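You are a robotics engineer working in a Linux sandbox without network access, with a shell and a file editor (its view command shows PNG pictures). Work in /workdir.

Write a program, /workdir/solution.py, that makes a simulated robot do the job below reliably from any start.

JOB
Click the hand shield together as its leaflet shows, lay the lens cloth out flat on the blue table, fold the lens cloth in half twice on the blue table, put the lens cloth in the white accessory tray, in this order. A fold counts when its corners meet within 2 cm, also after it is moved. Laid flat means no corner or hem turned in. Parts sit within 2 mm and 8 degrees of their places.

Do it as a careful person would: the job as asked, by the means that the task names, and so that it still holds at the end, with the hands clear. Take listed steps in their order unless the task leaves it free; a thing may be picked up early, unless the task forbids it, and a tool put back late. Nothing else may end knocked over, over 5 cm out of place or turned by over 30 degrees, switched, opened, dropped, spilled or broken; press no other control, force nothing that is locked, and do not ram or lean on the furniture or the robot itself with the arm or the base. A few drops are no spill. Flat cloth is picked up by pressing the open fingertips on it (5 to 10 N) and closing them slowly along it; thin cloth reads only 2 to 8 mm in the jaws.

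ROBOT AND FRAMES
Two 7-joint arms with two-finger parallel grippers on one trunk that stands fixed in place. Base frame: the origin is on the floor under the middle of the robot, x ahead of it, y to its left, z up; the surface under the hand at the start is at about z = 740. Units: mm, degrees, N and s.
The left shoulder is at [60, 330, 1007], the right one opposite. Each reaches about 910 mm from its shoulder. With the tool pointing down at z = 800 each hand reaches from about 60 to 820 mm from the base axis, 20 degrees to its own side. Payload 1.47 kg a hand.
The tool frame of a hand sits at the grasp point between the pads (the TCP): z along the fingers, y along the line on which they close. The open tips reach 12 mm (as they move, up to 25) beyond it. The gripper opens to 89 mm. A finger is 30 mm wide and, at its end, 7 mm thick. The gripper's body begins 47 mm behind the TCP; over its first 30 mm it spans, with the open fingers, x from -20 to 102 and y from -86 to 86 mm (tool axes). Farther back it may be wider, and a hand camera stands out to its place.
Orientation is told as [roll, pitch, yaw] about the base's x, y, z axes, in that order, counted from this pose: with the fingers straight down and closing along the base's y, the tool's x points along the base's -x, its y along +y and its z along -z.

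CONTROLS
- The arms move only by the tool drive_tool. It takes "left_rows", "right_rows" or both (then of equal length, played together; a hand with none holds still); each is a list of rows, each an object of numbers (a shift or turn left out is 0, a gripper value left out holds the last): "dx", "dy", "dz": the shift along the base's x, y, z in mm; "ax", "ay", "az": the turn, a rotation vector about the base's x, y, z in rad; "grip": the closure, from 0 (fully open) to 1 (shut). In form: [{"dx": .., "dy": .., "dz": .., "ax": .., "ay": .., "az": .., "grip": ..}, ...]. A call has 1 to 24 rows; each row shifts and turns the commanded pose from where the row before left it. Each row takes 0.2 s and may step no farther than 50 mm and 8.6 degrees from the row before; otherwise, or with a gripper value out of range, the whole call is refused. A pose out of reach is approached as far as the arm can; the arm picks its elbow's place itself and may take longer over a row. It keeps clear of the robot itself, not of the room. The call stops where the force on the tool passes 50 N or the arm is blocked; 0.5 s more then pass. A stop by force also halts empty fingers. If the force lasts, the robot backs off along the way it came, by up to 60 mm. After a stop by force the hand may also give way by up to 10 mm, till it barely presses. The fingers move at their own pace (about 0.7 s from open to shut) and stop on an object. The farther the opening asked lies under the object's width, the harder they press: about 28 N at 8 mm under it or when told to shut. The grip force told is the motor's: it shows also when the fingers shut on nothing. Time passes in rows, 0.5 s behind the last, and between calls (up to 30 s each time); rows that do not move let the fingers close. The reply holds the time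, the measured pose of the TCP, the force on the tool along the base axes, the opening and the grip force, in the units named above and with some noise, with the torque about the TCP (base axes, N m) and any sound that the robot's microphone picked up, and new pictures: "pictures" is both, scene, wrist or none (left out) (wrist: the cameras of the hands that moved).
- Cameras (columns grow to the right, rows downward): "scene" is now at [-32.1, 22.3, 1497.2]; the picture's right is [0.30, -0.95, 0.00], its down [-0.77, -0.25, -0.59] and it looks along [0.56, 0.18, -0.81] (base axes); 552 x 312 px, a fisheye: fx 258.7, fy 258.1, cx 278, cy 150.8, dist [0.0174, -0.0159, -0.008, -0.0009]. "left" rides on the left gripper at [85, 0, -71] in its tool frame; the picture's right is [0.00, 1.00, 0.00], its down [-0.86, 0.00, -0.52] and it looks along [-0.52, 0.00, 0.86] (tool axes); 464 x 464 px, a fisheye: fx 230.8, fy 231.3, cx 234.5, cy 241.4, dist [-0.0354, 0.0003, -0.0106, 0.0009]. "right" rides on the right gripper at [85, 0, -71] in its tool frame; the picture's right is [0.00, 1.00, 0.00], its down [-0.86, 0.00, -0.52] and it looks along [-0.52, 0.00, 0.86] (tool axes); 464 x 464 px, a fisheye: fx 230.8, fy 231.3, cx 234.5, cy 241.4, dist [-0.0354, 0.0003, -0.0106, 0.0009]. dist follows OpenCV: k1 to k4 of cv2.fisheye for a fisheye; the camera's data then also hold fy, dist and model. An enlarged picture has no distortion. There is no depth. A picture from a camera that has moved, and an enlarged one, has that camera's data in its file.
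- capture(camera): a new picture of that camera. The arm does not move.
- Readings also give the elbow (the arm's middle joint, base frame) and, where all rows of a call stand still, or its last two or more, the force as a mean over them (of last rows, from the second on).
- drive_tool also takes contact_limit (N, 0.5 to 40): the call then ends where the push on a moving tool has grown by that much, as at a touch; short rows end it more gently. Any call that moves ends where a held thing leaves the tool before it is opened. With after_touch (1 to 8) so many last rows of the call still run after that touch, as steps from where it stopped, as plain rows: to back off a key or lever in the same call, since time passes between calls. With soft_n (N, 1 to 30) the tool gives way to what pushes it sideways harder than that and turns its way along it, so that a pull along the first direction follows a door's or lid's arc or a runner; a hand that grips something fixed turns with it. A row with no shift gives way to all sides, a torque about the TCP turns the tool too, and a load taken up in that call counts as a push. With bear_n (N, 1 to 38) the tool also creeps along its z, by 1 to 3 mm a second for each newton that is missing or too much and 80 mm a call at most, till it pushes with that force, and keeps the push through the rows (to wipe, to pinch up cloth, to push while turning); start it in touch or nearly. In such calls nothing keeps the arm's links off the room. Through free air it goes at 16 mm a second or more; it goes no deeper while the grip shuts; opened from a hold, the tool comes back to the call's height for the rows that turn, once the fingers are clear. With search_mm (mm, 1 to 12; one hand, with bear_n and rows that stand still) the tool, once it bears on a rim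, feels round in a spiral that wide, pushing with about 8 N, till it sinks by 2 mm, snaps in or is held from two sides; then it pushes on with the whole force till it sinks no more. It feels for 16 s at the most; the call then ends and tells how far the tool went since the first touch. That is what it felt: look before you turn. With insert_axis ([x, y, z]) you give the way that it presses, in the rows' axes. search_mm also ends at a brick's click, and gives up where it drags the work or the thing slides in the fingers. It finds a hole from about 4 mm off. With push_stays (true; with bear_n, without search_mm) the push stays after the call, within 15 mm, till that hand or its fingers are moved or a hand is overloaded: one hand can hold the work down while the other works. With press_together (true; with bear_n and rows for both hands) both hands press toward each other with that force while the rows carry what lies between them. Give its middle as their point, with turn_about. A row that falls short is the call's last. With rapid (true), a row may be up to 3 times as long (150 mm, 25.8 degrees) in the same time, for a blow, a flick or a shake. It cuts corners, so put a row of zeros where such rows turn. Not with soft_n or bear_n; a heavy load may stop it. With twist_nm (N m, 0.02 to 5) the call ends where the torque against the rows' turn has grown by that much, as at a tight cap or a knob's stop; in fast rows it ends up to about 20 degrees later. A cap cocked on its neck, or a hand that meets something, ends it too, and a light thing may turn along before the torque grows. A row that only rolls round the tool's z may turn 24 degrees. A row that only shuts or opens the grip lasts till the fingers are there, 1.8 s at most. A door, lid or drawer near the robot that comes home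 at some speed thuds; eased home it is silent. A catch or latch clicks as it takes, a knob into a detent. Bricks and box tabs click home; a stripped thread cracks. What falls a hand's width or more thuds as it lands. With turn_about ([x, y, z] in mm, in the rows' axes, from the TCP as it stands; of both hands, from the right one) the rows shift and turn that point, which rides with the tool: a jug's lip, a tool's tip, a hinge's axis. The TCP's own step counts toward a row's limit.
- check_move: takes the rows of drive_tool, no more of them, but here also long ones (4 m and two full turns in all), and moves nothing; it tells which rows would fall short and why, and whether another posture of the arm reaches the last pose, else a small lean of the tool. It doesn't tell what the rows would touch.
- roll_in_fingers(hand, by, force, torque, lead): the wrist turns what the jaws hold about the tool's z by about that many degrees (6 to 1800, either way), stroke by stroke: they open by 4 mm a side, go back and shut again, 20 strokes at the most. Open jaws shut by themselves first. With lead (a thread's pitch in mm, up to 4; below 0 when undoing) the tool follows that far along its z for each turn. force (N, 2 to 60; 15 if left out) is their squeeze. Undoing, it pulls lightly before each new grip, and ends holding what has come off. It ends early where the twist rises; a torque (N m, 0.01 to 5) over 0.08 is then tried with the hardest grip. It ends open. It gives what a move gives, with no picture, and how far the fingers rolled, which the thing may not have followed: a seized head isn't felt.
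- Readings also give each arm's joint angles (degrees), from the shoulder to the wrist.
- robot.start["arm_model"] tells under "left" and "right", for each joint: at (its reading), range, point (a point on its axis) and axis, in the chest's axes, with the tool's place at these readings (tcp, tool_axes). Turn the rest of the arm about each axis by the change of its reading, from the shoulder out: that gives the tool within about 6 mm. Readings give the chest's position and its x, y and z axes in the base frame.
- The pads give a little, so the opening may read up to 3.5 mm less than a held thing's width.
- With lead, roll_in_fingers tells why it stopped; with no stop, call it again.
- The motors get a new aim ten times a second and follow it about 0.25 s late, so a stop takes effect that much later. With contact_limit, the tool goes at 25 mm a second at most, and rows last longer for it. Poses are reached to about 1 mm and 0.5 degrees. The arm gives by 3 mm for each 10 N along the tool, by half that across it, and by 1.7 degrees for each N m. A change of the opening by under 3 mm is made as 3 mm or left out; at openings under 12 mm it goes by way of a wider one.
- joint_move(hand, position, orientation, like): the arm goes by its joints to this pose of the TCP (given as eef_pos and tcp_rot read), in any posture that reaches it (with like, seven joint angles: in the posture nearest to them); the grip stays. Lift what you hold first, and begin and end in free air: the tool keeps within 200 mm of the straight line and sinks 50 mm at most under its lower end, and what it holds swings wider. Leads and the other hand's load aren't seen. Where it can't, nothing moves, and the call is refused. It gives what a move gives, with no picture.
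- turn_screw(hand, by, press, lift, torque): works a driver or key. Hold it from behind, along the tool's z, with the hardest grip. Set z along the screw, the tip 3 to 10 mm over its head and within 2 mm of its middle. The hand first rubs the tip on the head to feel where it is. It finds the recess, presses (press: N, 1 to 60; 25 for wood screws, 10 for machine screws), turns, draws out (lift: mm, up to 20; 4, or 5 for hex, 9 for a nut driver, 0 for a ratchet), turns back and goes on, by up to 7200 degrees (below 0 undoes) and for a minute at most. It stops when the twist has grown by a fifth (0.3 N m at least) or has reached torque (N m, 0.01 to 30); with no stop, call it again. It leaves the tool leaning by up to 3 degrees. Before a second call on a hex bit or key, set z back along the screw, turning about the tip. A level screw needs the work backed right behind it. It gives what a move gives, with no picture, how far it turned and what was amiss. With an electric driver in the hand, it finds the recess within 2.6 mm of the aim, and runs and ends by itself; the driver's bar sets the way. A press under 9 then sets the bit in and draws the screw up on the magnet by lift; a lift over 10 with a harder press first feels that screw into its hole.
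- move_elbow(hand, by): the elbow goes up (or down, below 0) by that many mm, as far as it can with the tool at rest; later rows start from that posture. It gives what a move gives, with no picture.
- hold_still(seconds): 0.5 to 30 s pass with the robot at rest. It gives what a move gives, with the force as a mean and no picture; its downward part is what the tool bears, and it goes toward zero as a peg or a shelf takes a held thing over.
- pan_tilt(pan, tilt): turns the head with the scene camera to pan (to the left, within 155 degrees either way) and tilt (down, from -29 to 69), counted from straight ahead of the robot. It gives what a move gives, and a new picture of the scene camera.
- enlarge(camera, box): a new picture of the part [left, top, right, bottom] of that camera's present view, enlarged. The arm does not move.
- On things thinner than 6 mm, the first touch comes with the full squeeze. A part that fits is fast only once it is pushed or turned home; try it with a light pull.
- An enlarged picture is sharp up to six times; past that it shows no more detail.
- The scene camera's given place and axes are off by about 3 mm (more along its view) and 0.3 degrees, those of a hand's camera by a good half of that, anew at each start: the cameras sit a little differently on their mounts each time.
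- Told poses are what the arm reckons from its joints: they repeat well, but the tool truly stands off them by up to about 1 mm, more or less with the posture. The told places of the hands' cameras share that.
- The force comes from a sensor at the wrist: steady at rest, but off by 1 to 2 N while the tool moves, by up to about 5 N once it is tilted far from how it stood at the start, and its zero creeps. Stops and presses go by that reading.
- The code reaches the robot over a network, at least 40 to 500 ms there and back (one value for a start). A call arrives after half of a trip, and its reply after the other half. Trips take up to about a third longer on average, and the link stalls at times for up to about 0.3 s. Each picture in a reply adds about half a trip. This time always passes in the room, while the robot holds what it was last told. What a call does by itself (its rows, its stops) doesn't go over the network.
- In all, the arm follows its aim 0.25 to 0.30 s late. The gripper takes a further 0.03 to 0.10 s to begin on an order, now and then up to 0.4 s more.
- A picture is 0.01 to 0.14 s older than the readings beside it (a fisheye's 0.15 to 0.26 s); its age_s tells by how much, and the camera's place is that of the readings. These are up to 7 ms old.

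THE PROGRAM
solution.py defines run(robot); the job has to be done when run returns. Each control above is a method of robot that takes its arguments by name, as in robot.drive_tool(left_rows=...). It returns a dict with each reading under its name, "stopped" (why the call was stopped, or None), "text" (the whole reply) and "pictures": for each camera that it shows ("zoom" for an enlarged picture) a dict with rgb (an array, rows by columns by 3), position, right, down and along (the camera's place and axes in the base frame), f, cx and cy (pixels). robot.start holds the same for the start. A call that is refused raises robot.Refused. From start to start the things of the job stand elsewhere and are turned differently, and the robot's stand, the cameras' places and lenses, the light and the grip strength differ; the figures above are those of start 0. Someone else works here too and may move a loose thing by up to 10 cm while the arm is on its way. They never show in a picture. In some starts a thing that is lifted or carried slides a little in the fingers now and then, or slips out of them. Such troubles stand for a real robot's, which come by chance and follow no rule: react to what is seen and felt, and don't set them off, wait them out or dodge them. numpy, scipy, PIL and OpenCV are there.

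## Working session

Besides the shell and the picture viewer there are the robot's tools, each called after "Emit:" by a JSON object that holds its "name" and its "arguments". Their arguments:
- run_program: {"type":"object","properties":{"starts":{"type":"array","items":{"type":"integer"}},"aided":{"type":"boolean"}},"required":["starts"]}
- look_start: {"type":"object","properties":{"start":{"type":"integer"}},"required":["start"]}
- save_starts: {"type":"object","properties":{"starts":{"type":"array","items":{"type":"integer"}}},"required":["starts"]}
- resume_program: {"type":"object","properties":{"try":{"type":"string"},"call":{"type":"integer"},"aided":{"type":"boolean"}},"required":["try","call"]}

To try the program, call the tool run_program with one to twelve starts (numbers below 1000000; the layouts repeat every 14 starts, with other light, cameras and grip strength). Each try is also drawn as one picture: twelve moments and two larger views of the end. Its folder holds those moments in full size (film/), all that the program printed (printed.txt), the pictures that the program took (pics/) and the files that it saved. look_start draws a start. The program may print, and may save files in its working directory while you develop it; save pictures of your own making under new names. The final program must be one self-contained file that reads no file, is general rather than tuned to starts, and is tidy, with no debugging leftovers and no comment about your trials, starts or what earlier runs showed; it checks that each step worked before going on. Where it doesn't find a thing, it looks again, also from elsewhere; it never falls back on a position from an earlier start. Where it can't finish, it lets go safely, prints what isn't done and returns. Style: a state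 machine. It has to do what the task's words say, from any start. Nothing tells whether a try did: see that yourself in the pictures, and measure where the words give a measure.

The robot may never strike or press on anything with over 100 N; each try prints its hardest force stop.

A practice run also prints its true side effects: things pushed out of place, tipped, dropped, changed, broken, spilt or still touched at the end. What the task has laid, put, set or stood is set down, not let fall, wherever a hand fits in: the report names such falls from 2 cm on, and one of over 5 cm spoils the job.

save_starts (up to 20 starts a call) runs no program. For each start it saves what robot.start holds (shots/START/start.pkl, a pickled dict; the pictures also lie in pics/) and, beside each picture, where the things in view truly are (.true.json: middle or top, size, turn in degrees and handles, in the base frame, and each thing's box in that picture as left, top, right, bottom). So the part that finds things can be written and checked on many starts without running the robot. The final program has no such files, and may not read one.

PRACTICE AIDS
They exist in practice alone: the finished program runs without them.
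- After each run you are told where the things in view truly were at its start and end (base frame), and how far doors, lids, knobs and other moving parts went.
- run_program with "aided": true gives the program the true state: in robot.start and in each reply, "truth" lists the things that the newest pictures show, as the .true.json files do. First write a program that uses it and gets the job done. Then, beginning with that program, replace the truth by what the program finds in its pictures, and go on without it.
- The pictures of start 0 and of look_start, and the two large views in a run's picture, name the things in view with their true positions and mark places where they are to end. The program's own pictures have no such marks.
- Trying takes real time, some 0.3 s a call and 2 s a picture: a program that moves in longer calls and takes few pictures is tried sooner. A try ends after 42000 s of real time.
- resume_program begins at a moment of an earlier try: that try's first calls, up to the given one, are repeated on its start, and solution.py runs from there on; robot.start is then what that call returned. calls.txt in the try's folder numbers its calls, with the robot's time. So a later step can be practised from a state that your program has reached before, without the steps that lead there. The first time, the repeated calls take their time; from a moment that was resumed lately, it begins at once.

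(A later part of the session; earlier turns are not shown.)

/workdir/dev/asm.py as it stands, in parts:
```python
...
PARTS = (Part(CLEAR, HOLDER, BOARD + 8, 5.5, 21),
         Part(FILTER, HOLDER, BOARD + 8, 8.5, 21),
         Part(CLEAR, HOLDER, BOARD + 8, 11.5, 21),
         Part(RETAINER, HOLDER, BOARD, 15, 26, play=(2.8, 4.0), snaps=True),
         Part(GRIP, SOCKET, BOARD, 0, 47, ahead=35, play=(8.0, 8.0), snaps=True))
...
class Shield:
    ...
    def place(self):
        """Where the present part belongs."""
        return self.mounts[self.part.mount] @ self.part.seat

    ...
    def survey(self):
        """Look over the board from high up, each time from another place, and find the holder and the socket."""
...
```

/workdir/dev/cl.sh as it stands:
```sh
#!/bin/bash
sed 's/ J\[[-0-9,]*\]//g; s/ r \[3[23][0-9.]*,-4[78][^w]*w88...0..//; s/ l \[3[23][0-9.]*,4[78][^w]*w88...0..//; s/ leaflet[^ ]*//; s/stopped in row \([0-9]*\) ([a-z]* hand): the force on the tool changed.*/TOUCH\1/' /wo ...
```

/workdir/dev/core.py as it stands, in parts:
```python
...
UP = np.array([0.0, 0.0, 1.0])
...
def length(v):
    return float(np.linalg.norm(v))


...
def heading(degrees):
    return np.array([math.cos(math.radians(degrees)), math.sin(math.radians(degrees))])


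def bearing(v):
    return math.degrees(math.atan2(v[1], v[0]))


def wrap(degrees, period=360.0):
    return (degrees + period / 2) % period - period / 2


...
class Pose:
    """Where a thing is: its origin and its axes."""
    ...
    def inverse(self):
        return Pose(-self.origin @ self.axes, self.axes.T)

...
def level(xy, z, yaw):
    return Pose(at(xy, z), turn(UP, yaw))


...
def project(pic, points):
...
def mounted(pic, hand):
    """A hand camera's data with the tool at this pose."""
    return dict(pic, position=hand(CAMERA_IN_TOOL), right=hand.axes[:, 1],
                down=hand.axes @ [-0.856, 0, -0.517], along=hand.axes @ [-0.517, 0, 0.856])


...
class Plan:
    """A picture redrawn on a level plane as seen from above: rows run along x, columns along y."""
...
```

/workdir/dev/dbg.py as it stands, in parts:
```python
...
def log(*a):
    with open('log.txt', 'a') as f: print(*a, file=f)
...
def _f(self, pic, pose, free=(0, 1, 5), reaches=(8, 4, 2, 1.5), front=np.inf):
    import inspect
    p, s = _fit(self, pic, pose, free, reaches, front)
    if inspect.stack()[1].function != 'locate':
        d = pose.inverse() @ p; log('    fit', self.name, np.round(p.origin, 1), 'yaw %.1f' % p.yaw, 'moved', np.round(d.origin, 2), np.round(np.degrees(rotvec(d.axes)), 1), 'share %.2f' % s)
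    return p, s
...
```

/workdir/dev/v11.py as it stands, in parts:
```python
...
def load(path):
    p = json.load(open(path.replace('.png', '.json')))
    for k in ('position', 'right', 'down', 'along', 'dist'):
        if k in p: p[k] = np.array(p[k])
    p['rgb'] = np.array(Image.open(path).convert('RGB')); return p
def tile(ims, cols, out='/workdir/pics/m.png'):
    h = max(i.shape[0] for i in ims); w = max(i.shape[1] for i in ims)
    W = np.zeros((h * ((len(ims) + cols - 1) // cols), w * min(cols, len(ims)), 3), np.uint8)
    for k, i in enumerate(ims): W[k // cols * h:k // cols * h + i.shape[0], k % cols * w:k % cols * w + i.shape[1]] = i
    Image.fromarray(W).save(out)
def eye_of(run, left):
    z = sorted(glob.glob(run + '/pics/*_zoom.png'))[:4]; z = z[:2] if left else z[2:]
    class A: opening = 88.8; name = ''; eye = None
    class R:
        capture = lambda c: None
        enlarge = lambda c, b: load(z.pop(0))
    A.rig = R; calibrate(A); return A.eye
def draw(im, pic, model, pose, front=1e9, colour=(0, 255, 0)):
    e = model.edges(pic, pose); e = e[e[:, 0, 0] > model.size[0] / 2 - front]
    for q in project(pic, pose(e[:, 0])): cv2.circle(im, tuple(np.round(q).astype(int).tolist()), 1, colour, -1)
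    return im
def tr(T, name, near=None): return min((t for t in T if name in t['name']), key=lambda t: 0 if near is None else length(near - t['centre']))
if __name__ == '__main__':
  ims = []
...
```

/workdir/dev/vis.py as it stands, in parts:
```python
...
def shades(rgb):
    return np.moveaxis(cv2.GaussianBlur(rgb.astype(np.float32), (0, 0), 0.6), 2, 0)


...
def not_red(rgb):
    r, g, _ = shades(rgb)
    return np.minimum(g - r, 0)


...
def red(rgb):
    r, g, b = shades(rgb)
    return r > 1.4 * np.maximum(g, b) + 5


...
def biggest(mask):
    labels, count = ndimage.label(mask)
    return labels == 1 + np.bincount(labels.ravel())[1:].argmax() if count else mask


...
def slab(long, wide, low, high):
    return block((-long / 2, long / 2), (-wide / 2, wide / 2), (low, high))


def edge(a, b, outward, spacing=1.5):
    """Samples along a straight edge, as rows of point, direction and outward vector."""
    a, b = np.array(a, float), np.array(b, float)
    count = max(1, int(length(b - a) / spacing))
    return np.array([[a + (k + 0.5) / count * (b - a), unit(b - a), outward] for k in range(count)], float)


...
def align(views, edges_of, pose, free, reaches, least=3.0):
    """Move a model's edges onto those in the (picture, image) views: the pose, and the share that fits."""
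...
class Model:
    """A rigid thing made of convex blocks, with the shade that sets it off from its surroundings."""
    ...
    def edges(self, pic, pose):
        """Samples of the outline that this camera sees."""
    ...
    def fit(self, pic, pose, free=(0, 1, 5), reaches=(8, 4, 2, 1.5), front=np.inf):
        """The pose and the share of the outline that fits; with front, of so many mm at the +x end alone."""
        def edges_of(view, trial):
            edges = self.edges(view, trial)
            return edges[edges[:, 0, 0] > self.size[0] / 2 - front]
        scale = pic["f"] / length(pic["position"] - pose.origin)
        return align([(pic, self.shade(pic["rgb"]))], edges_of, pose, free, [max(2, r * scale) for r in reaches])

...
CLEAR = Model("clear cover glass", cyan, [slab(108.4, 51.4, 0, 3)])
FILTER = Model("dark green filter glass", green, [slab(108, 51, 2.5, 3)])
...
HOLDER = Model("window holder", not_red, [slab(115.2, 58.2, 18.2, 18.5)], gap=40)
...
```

View /workdir/pics/m.png

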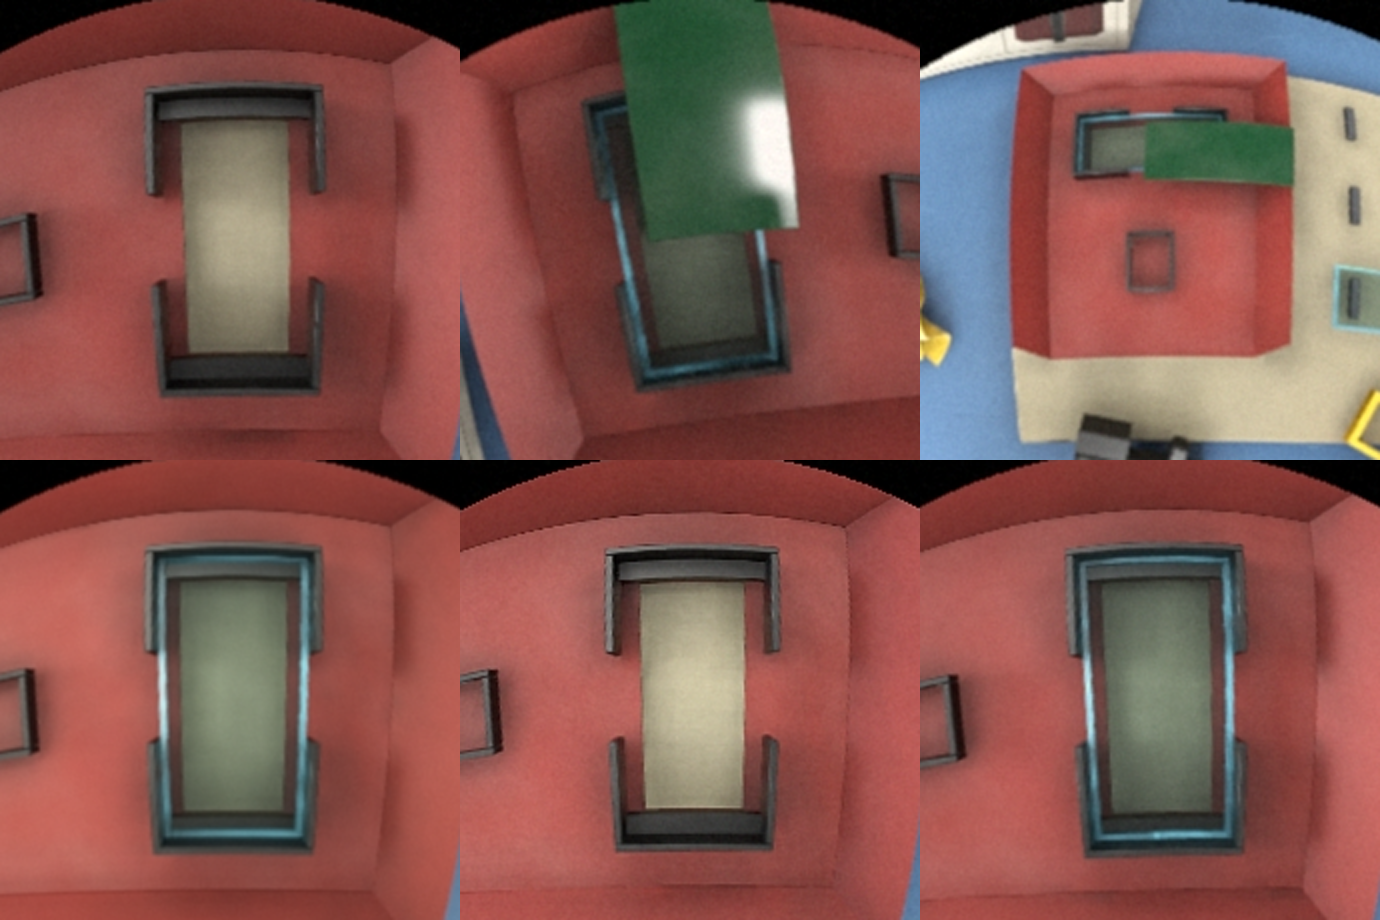

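```bash
cd /workdir/dev; cat > t9.py <<'E'
from v11 import *
def L(run,tag): return pickle.load(open(glob.glob(f'/workdir/runs/{run}/p_{tag}*.pkl')[0],'rb'))
def zoom(pic,centre,items,half=115,k=3):
    q=project(pic,centre).astype(int); x0,y0=max(q[0]-half,0),max(q[1]-half,0)
    im=cv2.resize(pic['rgb'][y0:y0+2*half,x0:x0+2*half],None,fx=k,fy=k,interpolation=cv2.INTER_CUBIC)
    for m,p,col in items:
        for a in project(pic,p(m.edges(pic,p)[::2,0])): cv2.circle(im,tuple(np.round((a-[x0,y0]+.5)*k-.5).astype(int).tolist()),1,col,-1)
    return im
if __name__=='__main__':
  ims=[]
  for run,tag in (('030_start67','002'),('030_start63','002'),('030_start60','002')):
    pic,P,R,w,T=L(run,tag); t=tr(T,'hand sh'); c=np.array(t['centre']); g=level(c[:2]+[46,0],753,90)
    p,s=HOLDER.fit(pic,g); q,s2=HOLDER.fit(pic,p,range(6)); q3,s3=HOLDER.fit(pic,p,(0,1,2,5))
    print(run,{k:v for k,v in pic.items() if k!='rgb'},p.origin-g.origin,s,q.origin-g.origin,q.tilt,s2,q3.origin-g.origin,s3)
    ims.append(zoom(pic,g([0,0,18]),[(HOLDER,g,(0,255,0)),(HOLDER,p,(255,255,0))],85,3))
  tile(ims,3)
E
python3 t9.py
```

```text
030_start67 {'position': array([650.64,   8.62, 930.01]), 'right': array([ 1.  , -0.02,  0.  ]), 'down': array([-0.02, -0.86,  0.52]), 'along': array([-0.01, -0.52, -0.86]), 'f': 230.8, 'cx': 234.5, 'cy': 241.4, 'fy': 231.3, 'dist': array([-0.04,  0.  , -0.01,  0.  ]), 'model': 'fisheye', 'age_s': 0.195} [ 2.19 -2.04  0.  ] 0.5 [ 1.68 -0.96  3.17] 0.5554548990586202 1.0 [ 1.62 -0.96  3.15] 1.0
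030_start63 {'position': array([650.86,   8.94, 929.89]), 'right': array([ 1.  , -0.02, -0.  ]), 'down': array([-0.02, -0.86,  0.52]), 'along': array([-0.01, -0.52, -0.86]), 'f': 230.8, 'cx': 234.5, 'cy': 241.4, 'fy': 231.3, 'dist': array([-0.04,  0.  , -0.01,  0.  ]), 'model': 'fisheye', 'age_s': 0.198} [ 0.13 -0.94  0.  ] 0.5113636363636364 [-0.31 -0.09  2.61] 0.26697056139664505 1.0 [-0.28 -0.08  2.6 ] 1.0
030_start60 {'position': array([649.75,  58.72, 930.98]), 'right': array([ 1.  , -0.01,  0.  ]), 'down': array([-0.01, -0.86,  0.52]), 'along': array([-0.  , -0.52, -0.86]), 'f': 230.8, 'cx': 234.5, 'cy': 241.4, 'fy': 231.3, 'dist': array([-0.04,  0.  , -0.01,  0.  ]), 'model': 'fisheye', 'age_s': 0.173} [ 0.27 -0.53  0.  ] 1.0 [ 0.22 -0.51 -0.09] 0.4180379259047332 1.0 [ 0.27 -0.54 -0.1 ] 1.0
```

View /workdir/pics/m.png

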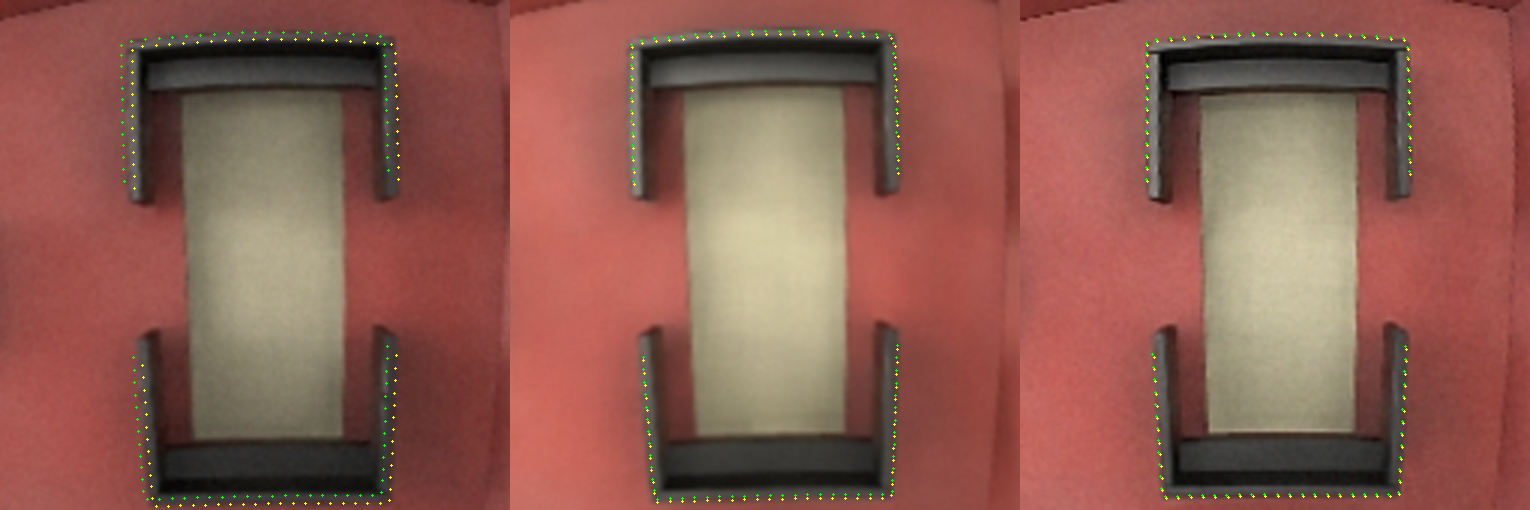

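```bash
cd /workdir/dev; cat > t10.py <<'E'
from v11 import *
from t9 import L
half=44.4
edges = np.concatenate([e for s in (-1, 1) for e in (
        edge([15, s * (half + 7.29), -2], [15, s * (half + 7.29), 9], [0, s, 0], 0.6),
        edge([14, s * (half + 3.5), 12.55], [14, s * (half + 6), 12.55], UP, 0.2),
        edge([-11, s * half, 11.98], [11, s * half, 11.98], UP, 1),
        edge([-15.06, s * half, -12], [-15.06, s * half, 7], [-1, 0, 0], 1))])
ims=[]
for run in sorted(glob.glob('/workdir/runs/0[23][90]_start*')):
    if '020' in run: continue
    n=int(run[-2:]); left=n%14 in (0,2,3,6,9,10)
    z = sorted(glob.glob(run + '/pics/*_zoom.png'))[:4]; z = z[:2] if left else z[2:]
    views=[]
    for f in z:
        pic=mounted(load(f),Pose(np.zeros(3))); views.append((pic,-60*np.log(shades(pic['rgb']).max(0)+20)))
    F,share=align(views, lambda pic, pose: edges, Pose(np.zeros(3)), (0, 1, 2), (40, 12, 4, 2), 1.5)
    pic,P,R,w,T=L(run.split('/')[-1],'002'); c=np.array(tr(T,'hand sh')['centre']); g=level(c[:2]+[46,0],753,bearing(R[:,0]))
    q,s=HOLDER.fit(pic,g,(0,1,2,5))
    print(run[-11:],'eye',-F.origin+[.35,.1,-2.2],'share %.2f'%share,'holder err (tool axes)',(q.origin-g.origin)@R,round(s,2))
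    if n in (63,67,60):
        for pic,_ in views:
            im=pic['rgb'].copy()
            for a in project(pic,F(edges[:,0])): cv2.circle(im,tuple(np.round(a).astype(int).tolist()),1,(0,255,0),-1)
            ims.append(im)
tile(ims[::2]+ims[1::2],3)
E
python3 t10.py
```

```text
029_start42 eye [-0.44  1.   -0.06] share 0.55 holder err (tool axes) [ 0.32 -0.   -0.8 ] 1.0
029_start44 eye [-0.13 -1.3  -1.7 ] share 0.50 holder err (tool axes) [ 0.93 -0.43 -0.61] 1.0
029_start46 eye [ 0.37 -1.29 -0.03] share 0.39 holder err (tool axes) [-1.22  0.38 -0.69] 1.0
029_start49 eye [ 1.08  1.17 -4.21] share 0.44 holder err (tool axes) [ 0.12 -0.02 -1.23] 1.0
029_start52 eye [ 1.57  0.52 -1.72] share 0.51 holder err (tool axes) [ 0.39 -1.15 -1.3 ] 1.0
029_start53 eye [ 0.67 -0.25  0.76] share 0.39 holder err (tool axes) [-0.03 -0.22 -0.49] 1.0
030_start56 eye [ 2.04  0.7  -0.88] share 0.51 holder err (tool axes) [ 0.42 -0.17 -0.42] 1.0
030_start58 eye [ 1.74  0.84 -2.22] share 0.40 holder err (tool axes) [ 0.28 -0.18 -0.56] 1.0
030_start60 eye [ 0.84 -0.15  1.17] share 0.50 holder err (tool axes) [-0.53  0.27  0.1 ] 1.0
030_start61 eye [-1.7  -0.78  2.53] share 0.44 holder err (tool axes) [-0.25 -0.91 -0.25] 1.0
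030_start63 eye [-1.69  1.41  1.55] share 0.46 holder err (tool axes) [-0.09 -0.28 -2.6 ] 1.0
030_start64 eye [-0.06 -0.09  3.64] share 0.41 holder err (tool axes) [-0.34 -0.48 -0.37] 1.0
030_start66 eye [-0.17  0.11  0.83] share 0.46 holder err (tool axes) [ 0.52 -0.25 -1.09] 1.0
030_start67 eye [ 0.13 -0.34  0.09] share 0.51 holder err (tool axes) [-0.92  1.64 -3.16] 1.0
```

View /workdir/pics/m.png

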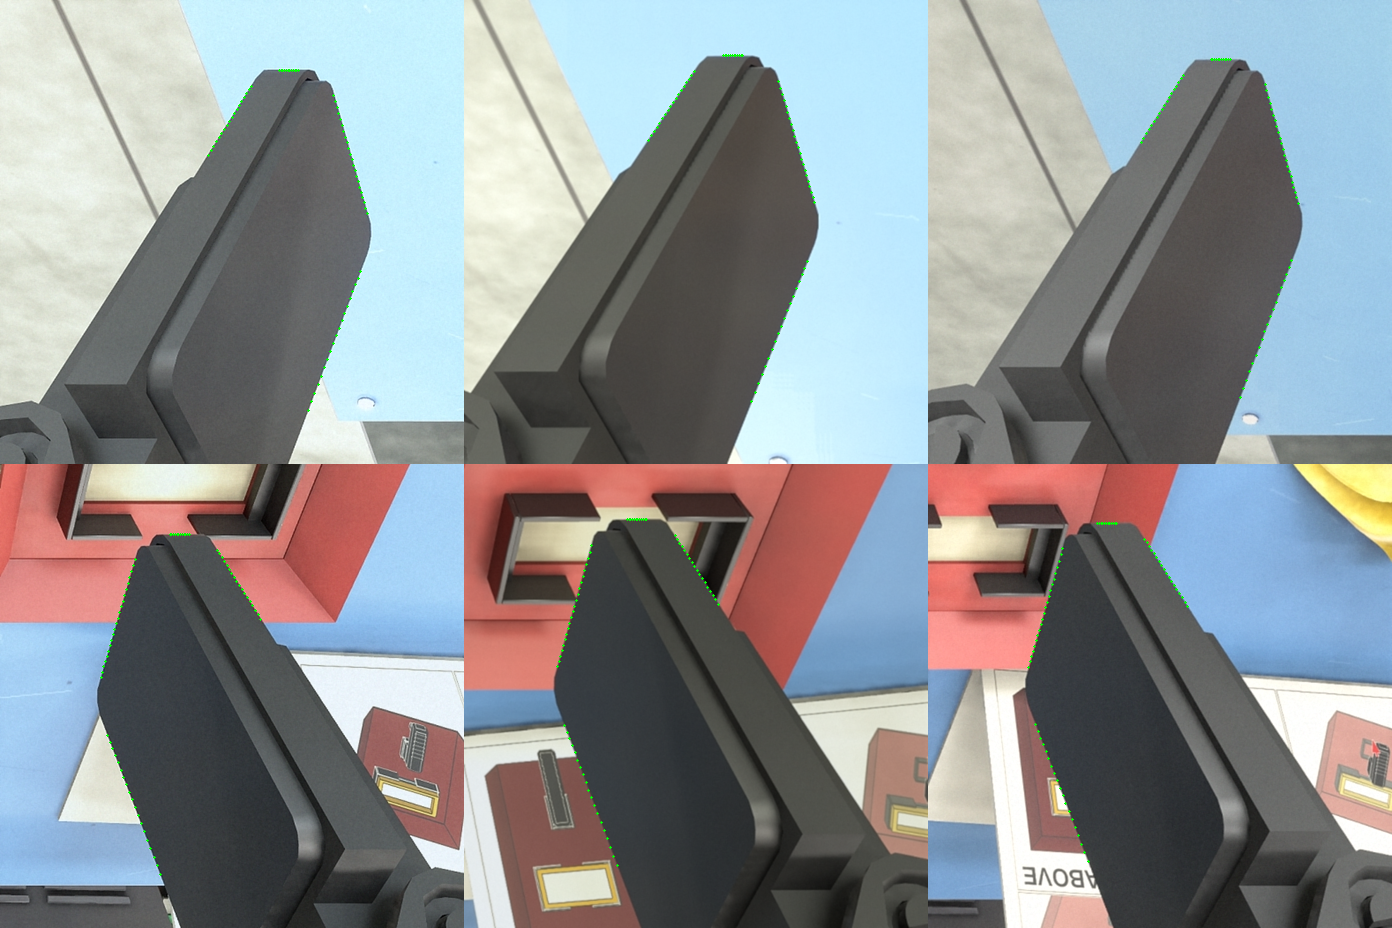

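```bash
cd /workdir/dev; cat > t11.py <<'E'
from v11 import *
for run in sorted(glob.glob('/workdir/runs/0[23][90]_start*')):
    if '020' in run: continue
    o=[]
    for f in sorted(glob.glob(run+'/p_*.pkl'))[:16]:
        pic,P,R,w,T=pickle.load(open(f,'rb')); tag=f.split('_')[-1][:-4]
        if 'measure' in f or tag=='sits':
            t=tr(T,'hand sh'); c=np.array(t['centre']); g=level(c[:2]+46*heading(t['yaw']+90),753,bearing(R[:,0])); q,s=HOLDER.fit(pic,g,(0,1,2,5))
            if s>.8: o.append('H%s'%np.round((q.origin-g.origin)@R,1))
        elif tag=='find':
            t=min((t for t in T if 'glass' in t['name']),key=lambda t:length((pic['position']-t['centre'])[:2]))
            if 'ret' in t['name'] or abs(t['centre'][2]-759)>1: continue
            m=CLEAR if 'clear' in t['name'] else FILTER; g=level(t['centre'],758,t['yaw']); q,s=m.fit(pic,g,(0,1,2,5))
            if s>.8: o.append(m.name[0]+'%s'%np.round((q.origin-g.origin)@R,1))
        elif 'size_up' in f:
            t=tr(T,'glass',P)
            if 'ret' in t['name']: continue
            m=CLEAR if 'clear' in t['name'] else FILTER; g=Pose(P,R)@PARTS[0].hold; q,s=m.fit(pic,g,(0,1,2,4),(8,4,2,1.5,1))
            o.append('in-hand %s%s/%.1f'%(m.name[0],np.round((q([0,0,1.5])-t['centre'])@R,1),g.inverse()(q.origin)[2]))
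    print(run[-2:],*o[:9])
E
python3 t11.py | sed 's/\[ */[/g; s/  */ /g'; echo; W=200 ./cl.sh 030_start60 | sed 's/ glass\[.*//' | sed -n '/018_\|014_meas/,$p' | grep -v "locate window" | head -50
```

```text
42 H[0.3 -0. -0.8] c[0.4 -0.1 -1.4] in-hand c[-0.2 -0.2 -0.8]/0.0 H[0.4 -0.3 -0.9] d[0.4 -0.2 0.5] in-hand d[-0.7 -0.2 -0.2]/-0.2 H[0.8 -0.7 -0.6] c[0.4 -0.3 -1.4] in-hand c[-0.9 0.1 -0.9]/0.4
44 H[0.9 -0.4 -0.6] c[0.4 0. -1.5] in-hand c[0.5 0.1 -0.5]/-0.1 in-hand c[0.4 0.5 -0.2]/-0.2 H[0.4 -0.3 -0.6] d[0.6 -0.2 0.4] in-hand d[0.2 0.8 -0.4]/-0.6 in-hand d[0.1 0.1 -0.1]/-0.7 H[0.3 -1.1 -0.3]
46 H[-1.2 0.4 -0.7] c[-0.7 0.5 -1.5] in-hand c[-0.4 0.9 -1.5]/-0.0 H[-1.2 0.4 -0.1] d[-0.8 0.3 0.7] in-hand d[-2.1 0.1 -0.5]/-0.3 H[-0.7 1.1 -0.6] c[-0.6 0.2 -1. ] in-hand c[-1.2 0. -0.3]/-0.0
49 H[0.1 -0. -1.2] c[-0.1 0. -2.4] in-hand c[-0.6 0. -0.4]/1.5 H[-0.3 0.3 -1.1] d[-0.3 0.2 0.6] in-hand d[-1.6 -0.2 -0.7]/-0.0 H[0.4 0.5 -1. ] c[-0.3 0.1 -1.9] in-hand c[-0.3 0.5 -1.6]/1.2
52 H[0.4 -1.2 -1.3] c[-0.1 -1.2 -2.1] in-hand c[0.1 -0.6 -2.2]/1.7 H[0.1 -1.3 -0.4] d[-0. -1. 0.4] in-hand d[-0.9 -0.2 -0.4]/0.1 H[0.7 -1.4 -0.8] c[0.5 -1.1 -2. ] in-hand c[0.2 -0.6 -1.6]/1.3
53 H[-0. -0.2 -0.5] c[-0.3 -0.1 -1.4] in-hand c[-0.1 -0.1 -1.5]/1.1 in-hand c[-0.3 -0.4 -0.9]/1.0 H[0.4 0.1 -0.6] in-hand d[-0.9 -0. 0.5]/0.1 H[0.3 0.8 -0.7] c[-0.3 -0.5 -1.4] in-hand c[-0.6 0.1 -0.8]/0.1
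56 H[0.4 -0.2 -0.4] c[0.6 -0. -1.4] in-hand c[-0.9 -0.1 -0.8]/0.1 H[0.1 -0.7 -0.3] d[0.4 -0. 0.5]
58 H[0.3 -0.2 -0.6] c[0.4 -0.2 -1.9] in-hand c[-0.1 -0.3 -0.8]/1.1 H[0. -0.5 -0.5] d[0.5 -0.3 1.5] in-hand d[-0.9 0.7 -0. ]/-0.5 H[0.3 -0.2 -0.3] c[0.1 -0.3 -1.8] in-hand c[-1.4 -0.1 -0.9]/0.7
60 H[-0.5 0.3 0.1] c[-0.8 0.2 -0.7] in-hand c[0.6 0.2 -1. ]/0.6 H[-0.8 0.2 0.2] in-hand d[-0.7 -0. -0.4]/0.1 H[-0.6 0.7 -0.3] c[-0.7 0.1 -0.8] in-hand c[-2.8 0.3 -0.6]/0.4 H[-0.4 0.8 0.1]
61 H[-0.2 -0.9 -0.2] c[-0.2 -1.1 -1.1] in-hand c[-0.5 -0. -0.5]/-0.3 H[-0.1 -0.6 -0.2] in-hand d[-1.1 0.3 0.5]/-1.4 H[-0.4 -0.3 0.2] c[-0.3 -0.9 -1.4] in-hand c[-0.5 -0.6 -0.4]/0.8 H[-0.8 -0.5 1.2]
63 H[-0.1 -0.3 -2.6] c[-0.1 -0.2 -3.1] in-hand c[0.2 0.1 -3. ]/2.8 H[-0.5 0.2 -2.5] H[-0.5 0.1 -2.3] c[0.2 -0.1 -2.4] in-hand c[-0.7 -0.3 -3.2]/2.7 in-hand c[0.3 0.5 -3.1]/2.8 in-hand c[-0.6 0.4 -2.6]/2.7
64 H[-0.3 -0.5 -0.4] c[-0.5 -0.4 -0.6] in-hand c[-0.1 -0.5 -0.2]/0.3 in-hand c[-0.9 0.3 -0.9]/0.4 H[-0.5 -0.3 0.2] in-hand d[-0.5 0.2 -0.1]/-0.4 H[-0.2 -0.5 -0. ] c[-0.5 -0.5 -0.9] in-hand c[-0.9 0.1 0.6]/-0.3
66 H[0.5 -0.3 -1.1] c[1.1 0.4 -2.2] in-hand c[-0.1 0.3 -0.7]/0.9 H[0.5 -0. -1.1] d[0.8 -0.1 0.2] in-hand d[0.4 -0. 0.4]/-0.1 H[0.3 -0.6 -1.1] c[0.7 0.2 -1.4] in-hand c[-1.7 0.4 -0.3]/1.6
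67 H[-0.9 1.6 -3.2] H[-0.9 1.4 -3.3] H[-0.9 1. -3.2] c[-1.7 1.1 -4.2] in-hand c[-1.2 1.5 -3.9]/-0.8 H[-0.9 2.8 -3.8] H[-0.5 2.7 -3.7] H[-0.8 2.6 -3.5]

  pic 014_measure cover[653,57,760]y-90t0 green[653,57,763]y-90t0 cover[530,-139,759]y-90t0
    fit window holder [652.7  55.6 753. ] yaw 89.9 moved [-1.38 -1.15  0.  ] [0.  0.  1.6] share 1.00
== FIND_PART
    locate clear cover glass [ 531.2 -132.3  772.7] yaw 89.9 tilt 2.9 share 0.99
    locate clear cover glass [645.   56.  792.1] yaw 87.1 tilt 11.8 share 0.73
    locate clear cover glass [555.9  23.6 732.1] yaw 90.4 tilt 13.0 share 0.56
    locate clear cover glass [764.9  17.2 784.9] yaw 75.4 tilt 30.6 share 0.58
t129.6 r [531.2,-224.2,847.9] [-0.1,0.2,-90.6] F[0.1,-0.2,-0.1] w70.4/0.1  
  pic 015_find cover[653,57,760]y-90t0 green[653,57,763]y-90t0 cover[530,-139,759]y-90t0
    locate clear cover glass [ 530.3 -139.4  759.5] yaw 89.8 tilt 0.0 share 1.00
== PICK_PART
t131.5 r [530.2,-138.7,823.3] [0.0,0.2,-90.5] F[0.2,-0.4,0.0] w66.4/0.1  
t134.1 r [530.1,-138.7,778.6] [-0.1,0.1,-90.5] F[0.1,-0.1,0.0] w66.4/0.0  
t135.3  
t136.6 r [530.3,-139.6,778.9] [0.0,0.2,-90.0] F[0.2,-0.1,0.1] w66.4/0.1  
t138.0 r [530.2,-139.2,779.1] [0.1,-0.2,-90.0] F[-0.1,-0.1,0.0] w50.8/19.0  
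== LINE_UP
t139.2 r [530.2,-139.4,821.1] [0.1,-0.2,-90.1] F[0.1,-0.1,-0.3] w50.8/19.0  
t141.4 r [652.7,56.2,820.6] [0.1,-0.2,-90.1] F[0.0,-0.1,-0.4] w50.8/18.9  
  pic 016_size_up cover[653,57,760]y-90t0 green[653,57,763]y-90t0 cover[653,56,801]y-90t0
    fit clear cover glass [653.   53.4 799.8] yaw 89.9 moved [-2.73 -0.22  0.2 ] [-0.  -1.2  0. ] share 0.92
!! the part has slid in the fingers
== CLEAR_HANDS
t142.7 r [652.7,56.2,821.6] [0.1,-0.2,-90.1] F[-0.1,-0.2,-0.5] w50.8/18.8  
t144.9 r [530.5,-139.4,821.7] [-0.1,0.3,-90.2] F[0.1,-0.2,-0.6] w50.8/18.6  
t145.8 r [530.3,-138.9,799.2] [-0.1,0.3,-90.2] F[0.1,0.0,-0.5] w50.8/18.5  
t147.8 r [529.9,-139.7,778.9] [-0.1,0.2,-90.1] F[0.3,0.0,0.3] w50.8/16.8 TOUCH6
t149.5 r [530.3,-139.9,844.0] [-0.1,0.2,-90.2] F[-0.1,0.2,-0.3] w63.2/0.1  
t150.9 r [530.4,-139.7,843.8] [-0.1,0.2,-90.2] F[-0.1,0.1,-0.3] w63.2/0.0  
t152.5  
== SURVEY
t155.9 r [478.8,-113.3,1028.1] [0.0,8.0,179.8] F[0.1,0.1,-0.3] w70.4/0.0  
  pic 017_survey cover[653,57,760]y-90t0 green[653,57,763]y-90t0 cover[530,-139,759]y-91t0
t160.3 r [653.6,-29.0,860.4] [0.0,0.3,-90.7] F[0.1,0.1,-0.1] w70.4/0.1  
  pic 018_measure cover[653,57,760]y-90t0 green[653,57,763]y-90t0 cover[530,-139,759]y-91t0
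    fit window holder [652.7  55.8 753. ] yaw 89.9 moved [-0.23  0.34  0.  ] [0.  0.  0.3] share 1.00
== FIND_PART
    locate clear cover glass [ 531.9 -138.5  768.5] yaw 89.3 tilt 5.3 share 0.98
    locate clear cover glass [642.8  40.8 805.1] yaw 87.4 tilt 8.4 share 0.81
    locate clear cover glass [553.8  32.7 742.5] yaw 89.8 tilt 5.2 share 0.59
    locate clear cover glass [532.1 -96.7 768.2] yaw 90.1 tilt 5.3 share 0.58
t163.7 r [531.3,-223.7,848.2] [-0.2,-0.1,-90.8] F[0.0,0.1,-0.3] w70.4/0.2  
  pic 019_find cover[653,57,760]y-90t0 green[653,57,763]y-90t0 cover[530,-139,759]y-91t0
    locate clear cover glass [ 529.9 -139.1  759.5] yaw 89.5 tilt 0.0 share 1.00
== PICK_PART
t165.6 r [531.3,-138.6,823.7] [-0.2,-0.1,-90.8] F[0.2,-0.3,-0.3] w66.4/0.1  
t168.2 r [531.5,-138.4,778.8] [-0.2,-0.1,-90.8] F[0.1,0.1,-0.3] w66.4/0.0  
t169.4 r [531.5,-138.4,779.1] [-0.2,-0.1,-90.8] F[0.1,-0.1,-0.4] w66.4/0.0  
t170.7 r [530.6,-139.8,778.9] [-0.2,-0.1,-90.8] F[0.3,0.1,-0.3] w66.4/0.0  
t172.1 r [529.3,-138.8,778.8] [0.3,0.0,-90.3] F[0.2,-0.1,-0.3] w66.4/0.0  
```

```bash
cd /workdir/dev; cat > t12.py <<'E'
from v11 import *
def reddish(rgb): return -not_red(rgb)
SHELL=Model("shell",reddish,[slab(257,204,28.5,29)])
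ims=[]
for run in sorted(glob.glob('/workdir/runs/0[23][90]_start*')):
    if '020' in run: continue
    o=[]
    for f in sorted(glob.glob(run+'/p_*survey.pkl'))[:5]:
        pic,P,R,w,T=pickle.load(open(f,'rb')); t=tr(T,'hand sh'); c=np.array(t['centre']); g=level(c,753,t['yaw']+90)
        plan = Plan(pic, c[:2]+[10,-8], 260, 782, 2.0)
        shell = biggest(ndimage.binary_opening(red(plan.rgb), iterations=2))
        box = plan.place(cv2.boxPoints(cv2.minAreaRect(cv2.findNonZero(shell.astype(np.uint8)))))
        side=max((box[1]-box[0],box[2]-box[1]),key=length)
        guess=level(box.mean(0),753,wrap(bearing(side),180))
        p,s=SHELL.fit(pic,guess,reaches=(12,6,4,3)); d=g.inverse()@p; d0=g.inverse()@guess
        o.append('%s %.1f %.2f (%s)'%(np.round(d.origin[:2],1),d.yaw,s,np.round(np.r_[d0.origin[:2],d0.yaw,length(box[1]-box[0]),length(box[2]-box[1])])))
        if len(ims)<6 and f[-14:-11]!='001': ims.append(draw(pic['rgb'].copy(),pic,SHELL,p))
    print(run[-2:],*o)
tile(ims,3)
E
python3 t12.py | sed 's/\[ */[/g; s/  */ /g'
```

```text
42 [6.4 0.6] -0.2 0.70 ([4. 1. 0. 202. 248.]) [4.2 0. ] -0.4 0.71 ([4. -0. -1. 253. 203.]) [5.2 -0.1] -0.2 0.70 ([4. -1. -0. 252. 204.]) [0.1 0.4] 0.0 0.90 ([5. -0. 0. 204. 265.]) [6.4 1. ] -0.3 0.70 ([6. 1. -0. 204. 254.])
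44 [7.9 -0.7] -0.2 0.70 ([5. 0. 0. 204. 246.])
46 [5.7 -0.5] -0.4 0.69 ([1. -1. 0. 202. 246.])
49 [7.3 0.5] -0.1 0.70 ([5. -1. 0. 250. 202.]) [4.4 0.7] 0.2 0.90 ([4. -0. 0. 254. 204.]) [7.2 0.8] 0.1 0.70 ([5. 0. 0. 251. 206.]) [2. 0.7] 0.1 0.92 ([2. -0. 0. 258. 204.]) [7.9 0.6] 0.2 0.70 ([5. -0. 0. 251. 204.])
52 [6.7 -0.2] -0.2 0.70 ([5. -1. 0. 202. 250.]) [4.6 -0.4] -0.6 0.72 ([4. -1. 0. 252. 202.])
53 [7.1 -0. ] 0.1 0.70 ([3. -1. 0. 246. 202.]) [3.8 -0.1] -0.0 0.70 ([3. -1. 0. 202. 254.]) [6.2 -0.3] -0.0 0.69 ([4. -2. 0. 200. 248.])
56 [7.2 1.1] -0.2 0.70 ([4. 0. 0. 204. 248.]) [4.8 1.3] -0.2 0.68 ([4. 1. 0. 202. 252.]) [8. 1.4] -0.2 0.64 ([5. 0. 0. 204. 250.]) [2.4 1.3] -0.2 0.86 ([4. 1. 0. 202. 256.]) [8.8 1.5] -0.2 0.64 ([6. 1. 0. 202. 248.])
58 [8. 1.8] -0.2 0.70 ([5. 3. 0. 206. 246.]) [4.1 1.6] -0.2 0.70 ([2. 1. -1. 252. 204.])
60 [7.9 0.3] -0.0 0.70 ([5. -1. 0. 202. 246.]) [5.3 0.5] -0.1 0.71 ([3. 0. 0. 204. 250.]) [7.9 -0. ] -0.1 0.69 ([4. -1. 0. 202. 248.]) [1.8 0.4] -0.2 0.92 ([1. 0. 0. 204. 254.]) [8.6 0.1] -0.1 0.69 ([5. -1. 0. 202. 246.])
61 [5.9 0.7] -0.0 0.69 ([2. -1. 0. 202. 248.])
63 [6.1 1.4] -0.1 0.70 ([4. 1. 0. 248. 202.]) [3. 1.] -0.4 0.71 ([2. 0. 0. 204. 252.]) [6.1 1.2] -0.5 0.70 ([3. 1. -1. 206. 250.]) [1.1 0.7] 0.1 0.92 ([1. 0. 0. 204. 254.])
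64 [6.1 0.8] -0.0 0.69 ([3. 3. 0. 206. 246.]) [3.7 1.4] 0.1 0.70 ([1. 3. 0. 250. 206.])
66 [6.7 -0.4] -0.1 0.70 ([5. -1. 0. 250. 202.]) [3.6 0.1] -0.6 0.71 ([3. 0. 0. 204. 254.])
67 [7.6 0.5] 0.0 0.70 ([5. 0. 0. 204. 250.]) [5.3 0.6] 0.0 0.89 ([5. 0. 0. 204. 254.]) [7.4 0.9] 0.0 0.70 ([5. 0. 0. 204. 250.]) [3.6 0.9] 0.3 0.92 ([6. 0. 1. 204. 260.]) [9. 0.7] 0.3 0.71 ([7. 0. 1. 204. 250.])
```

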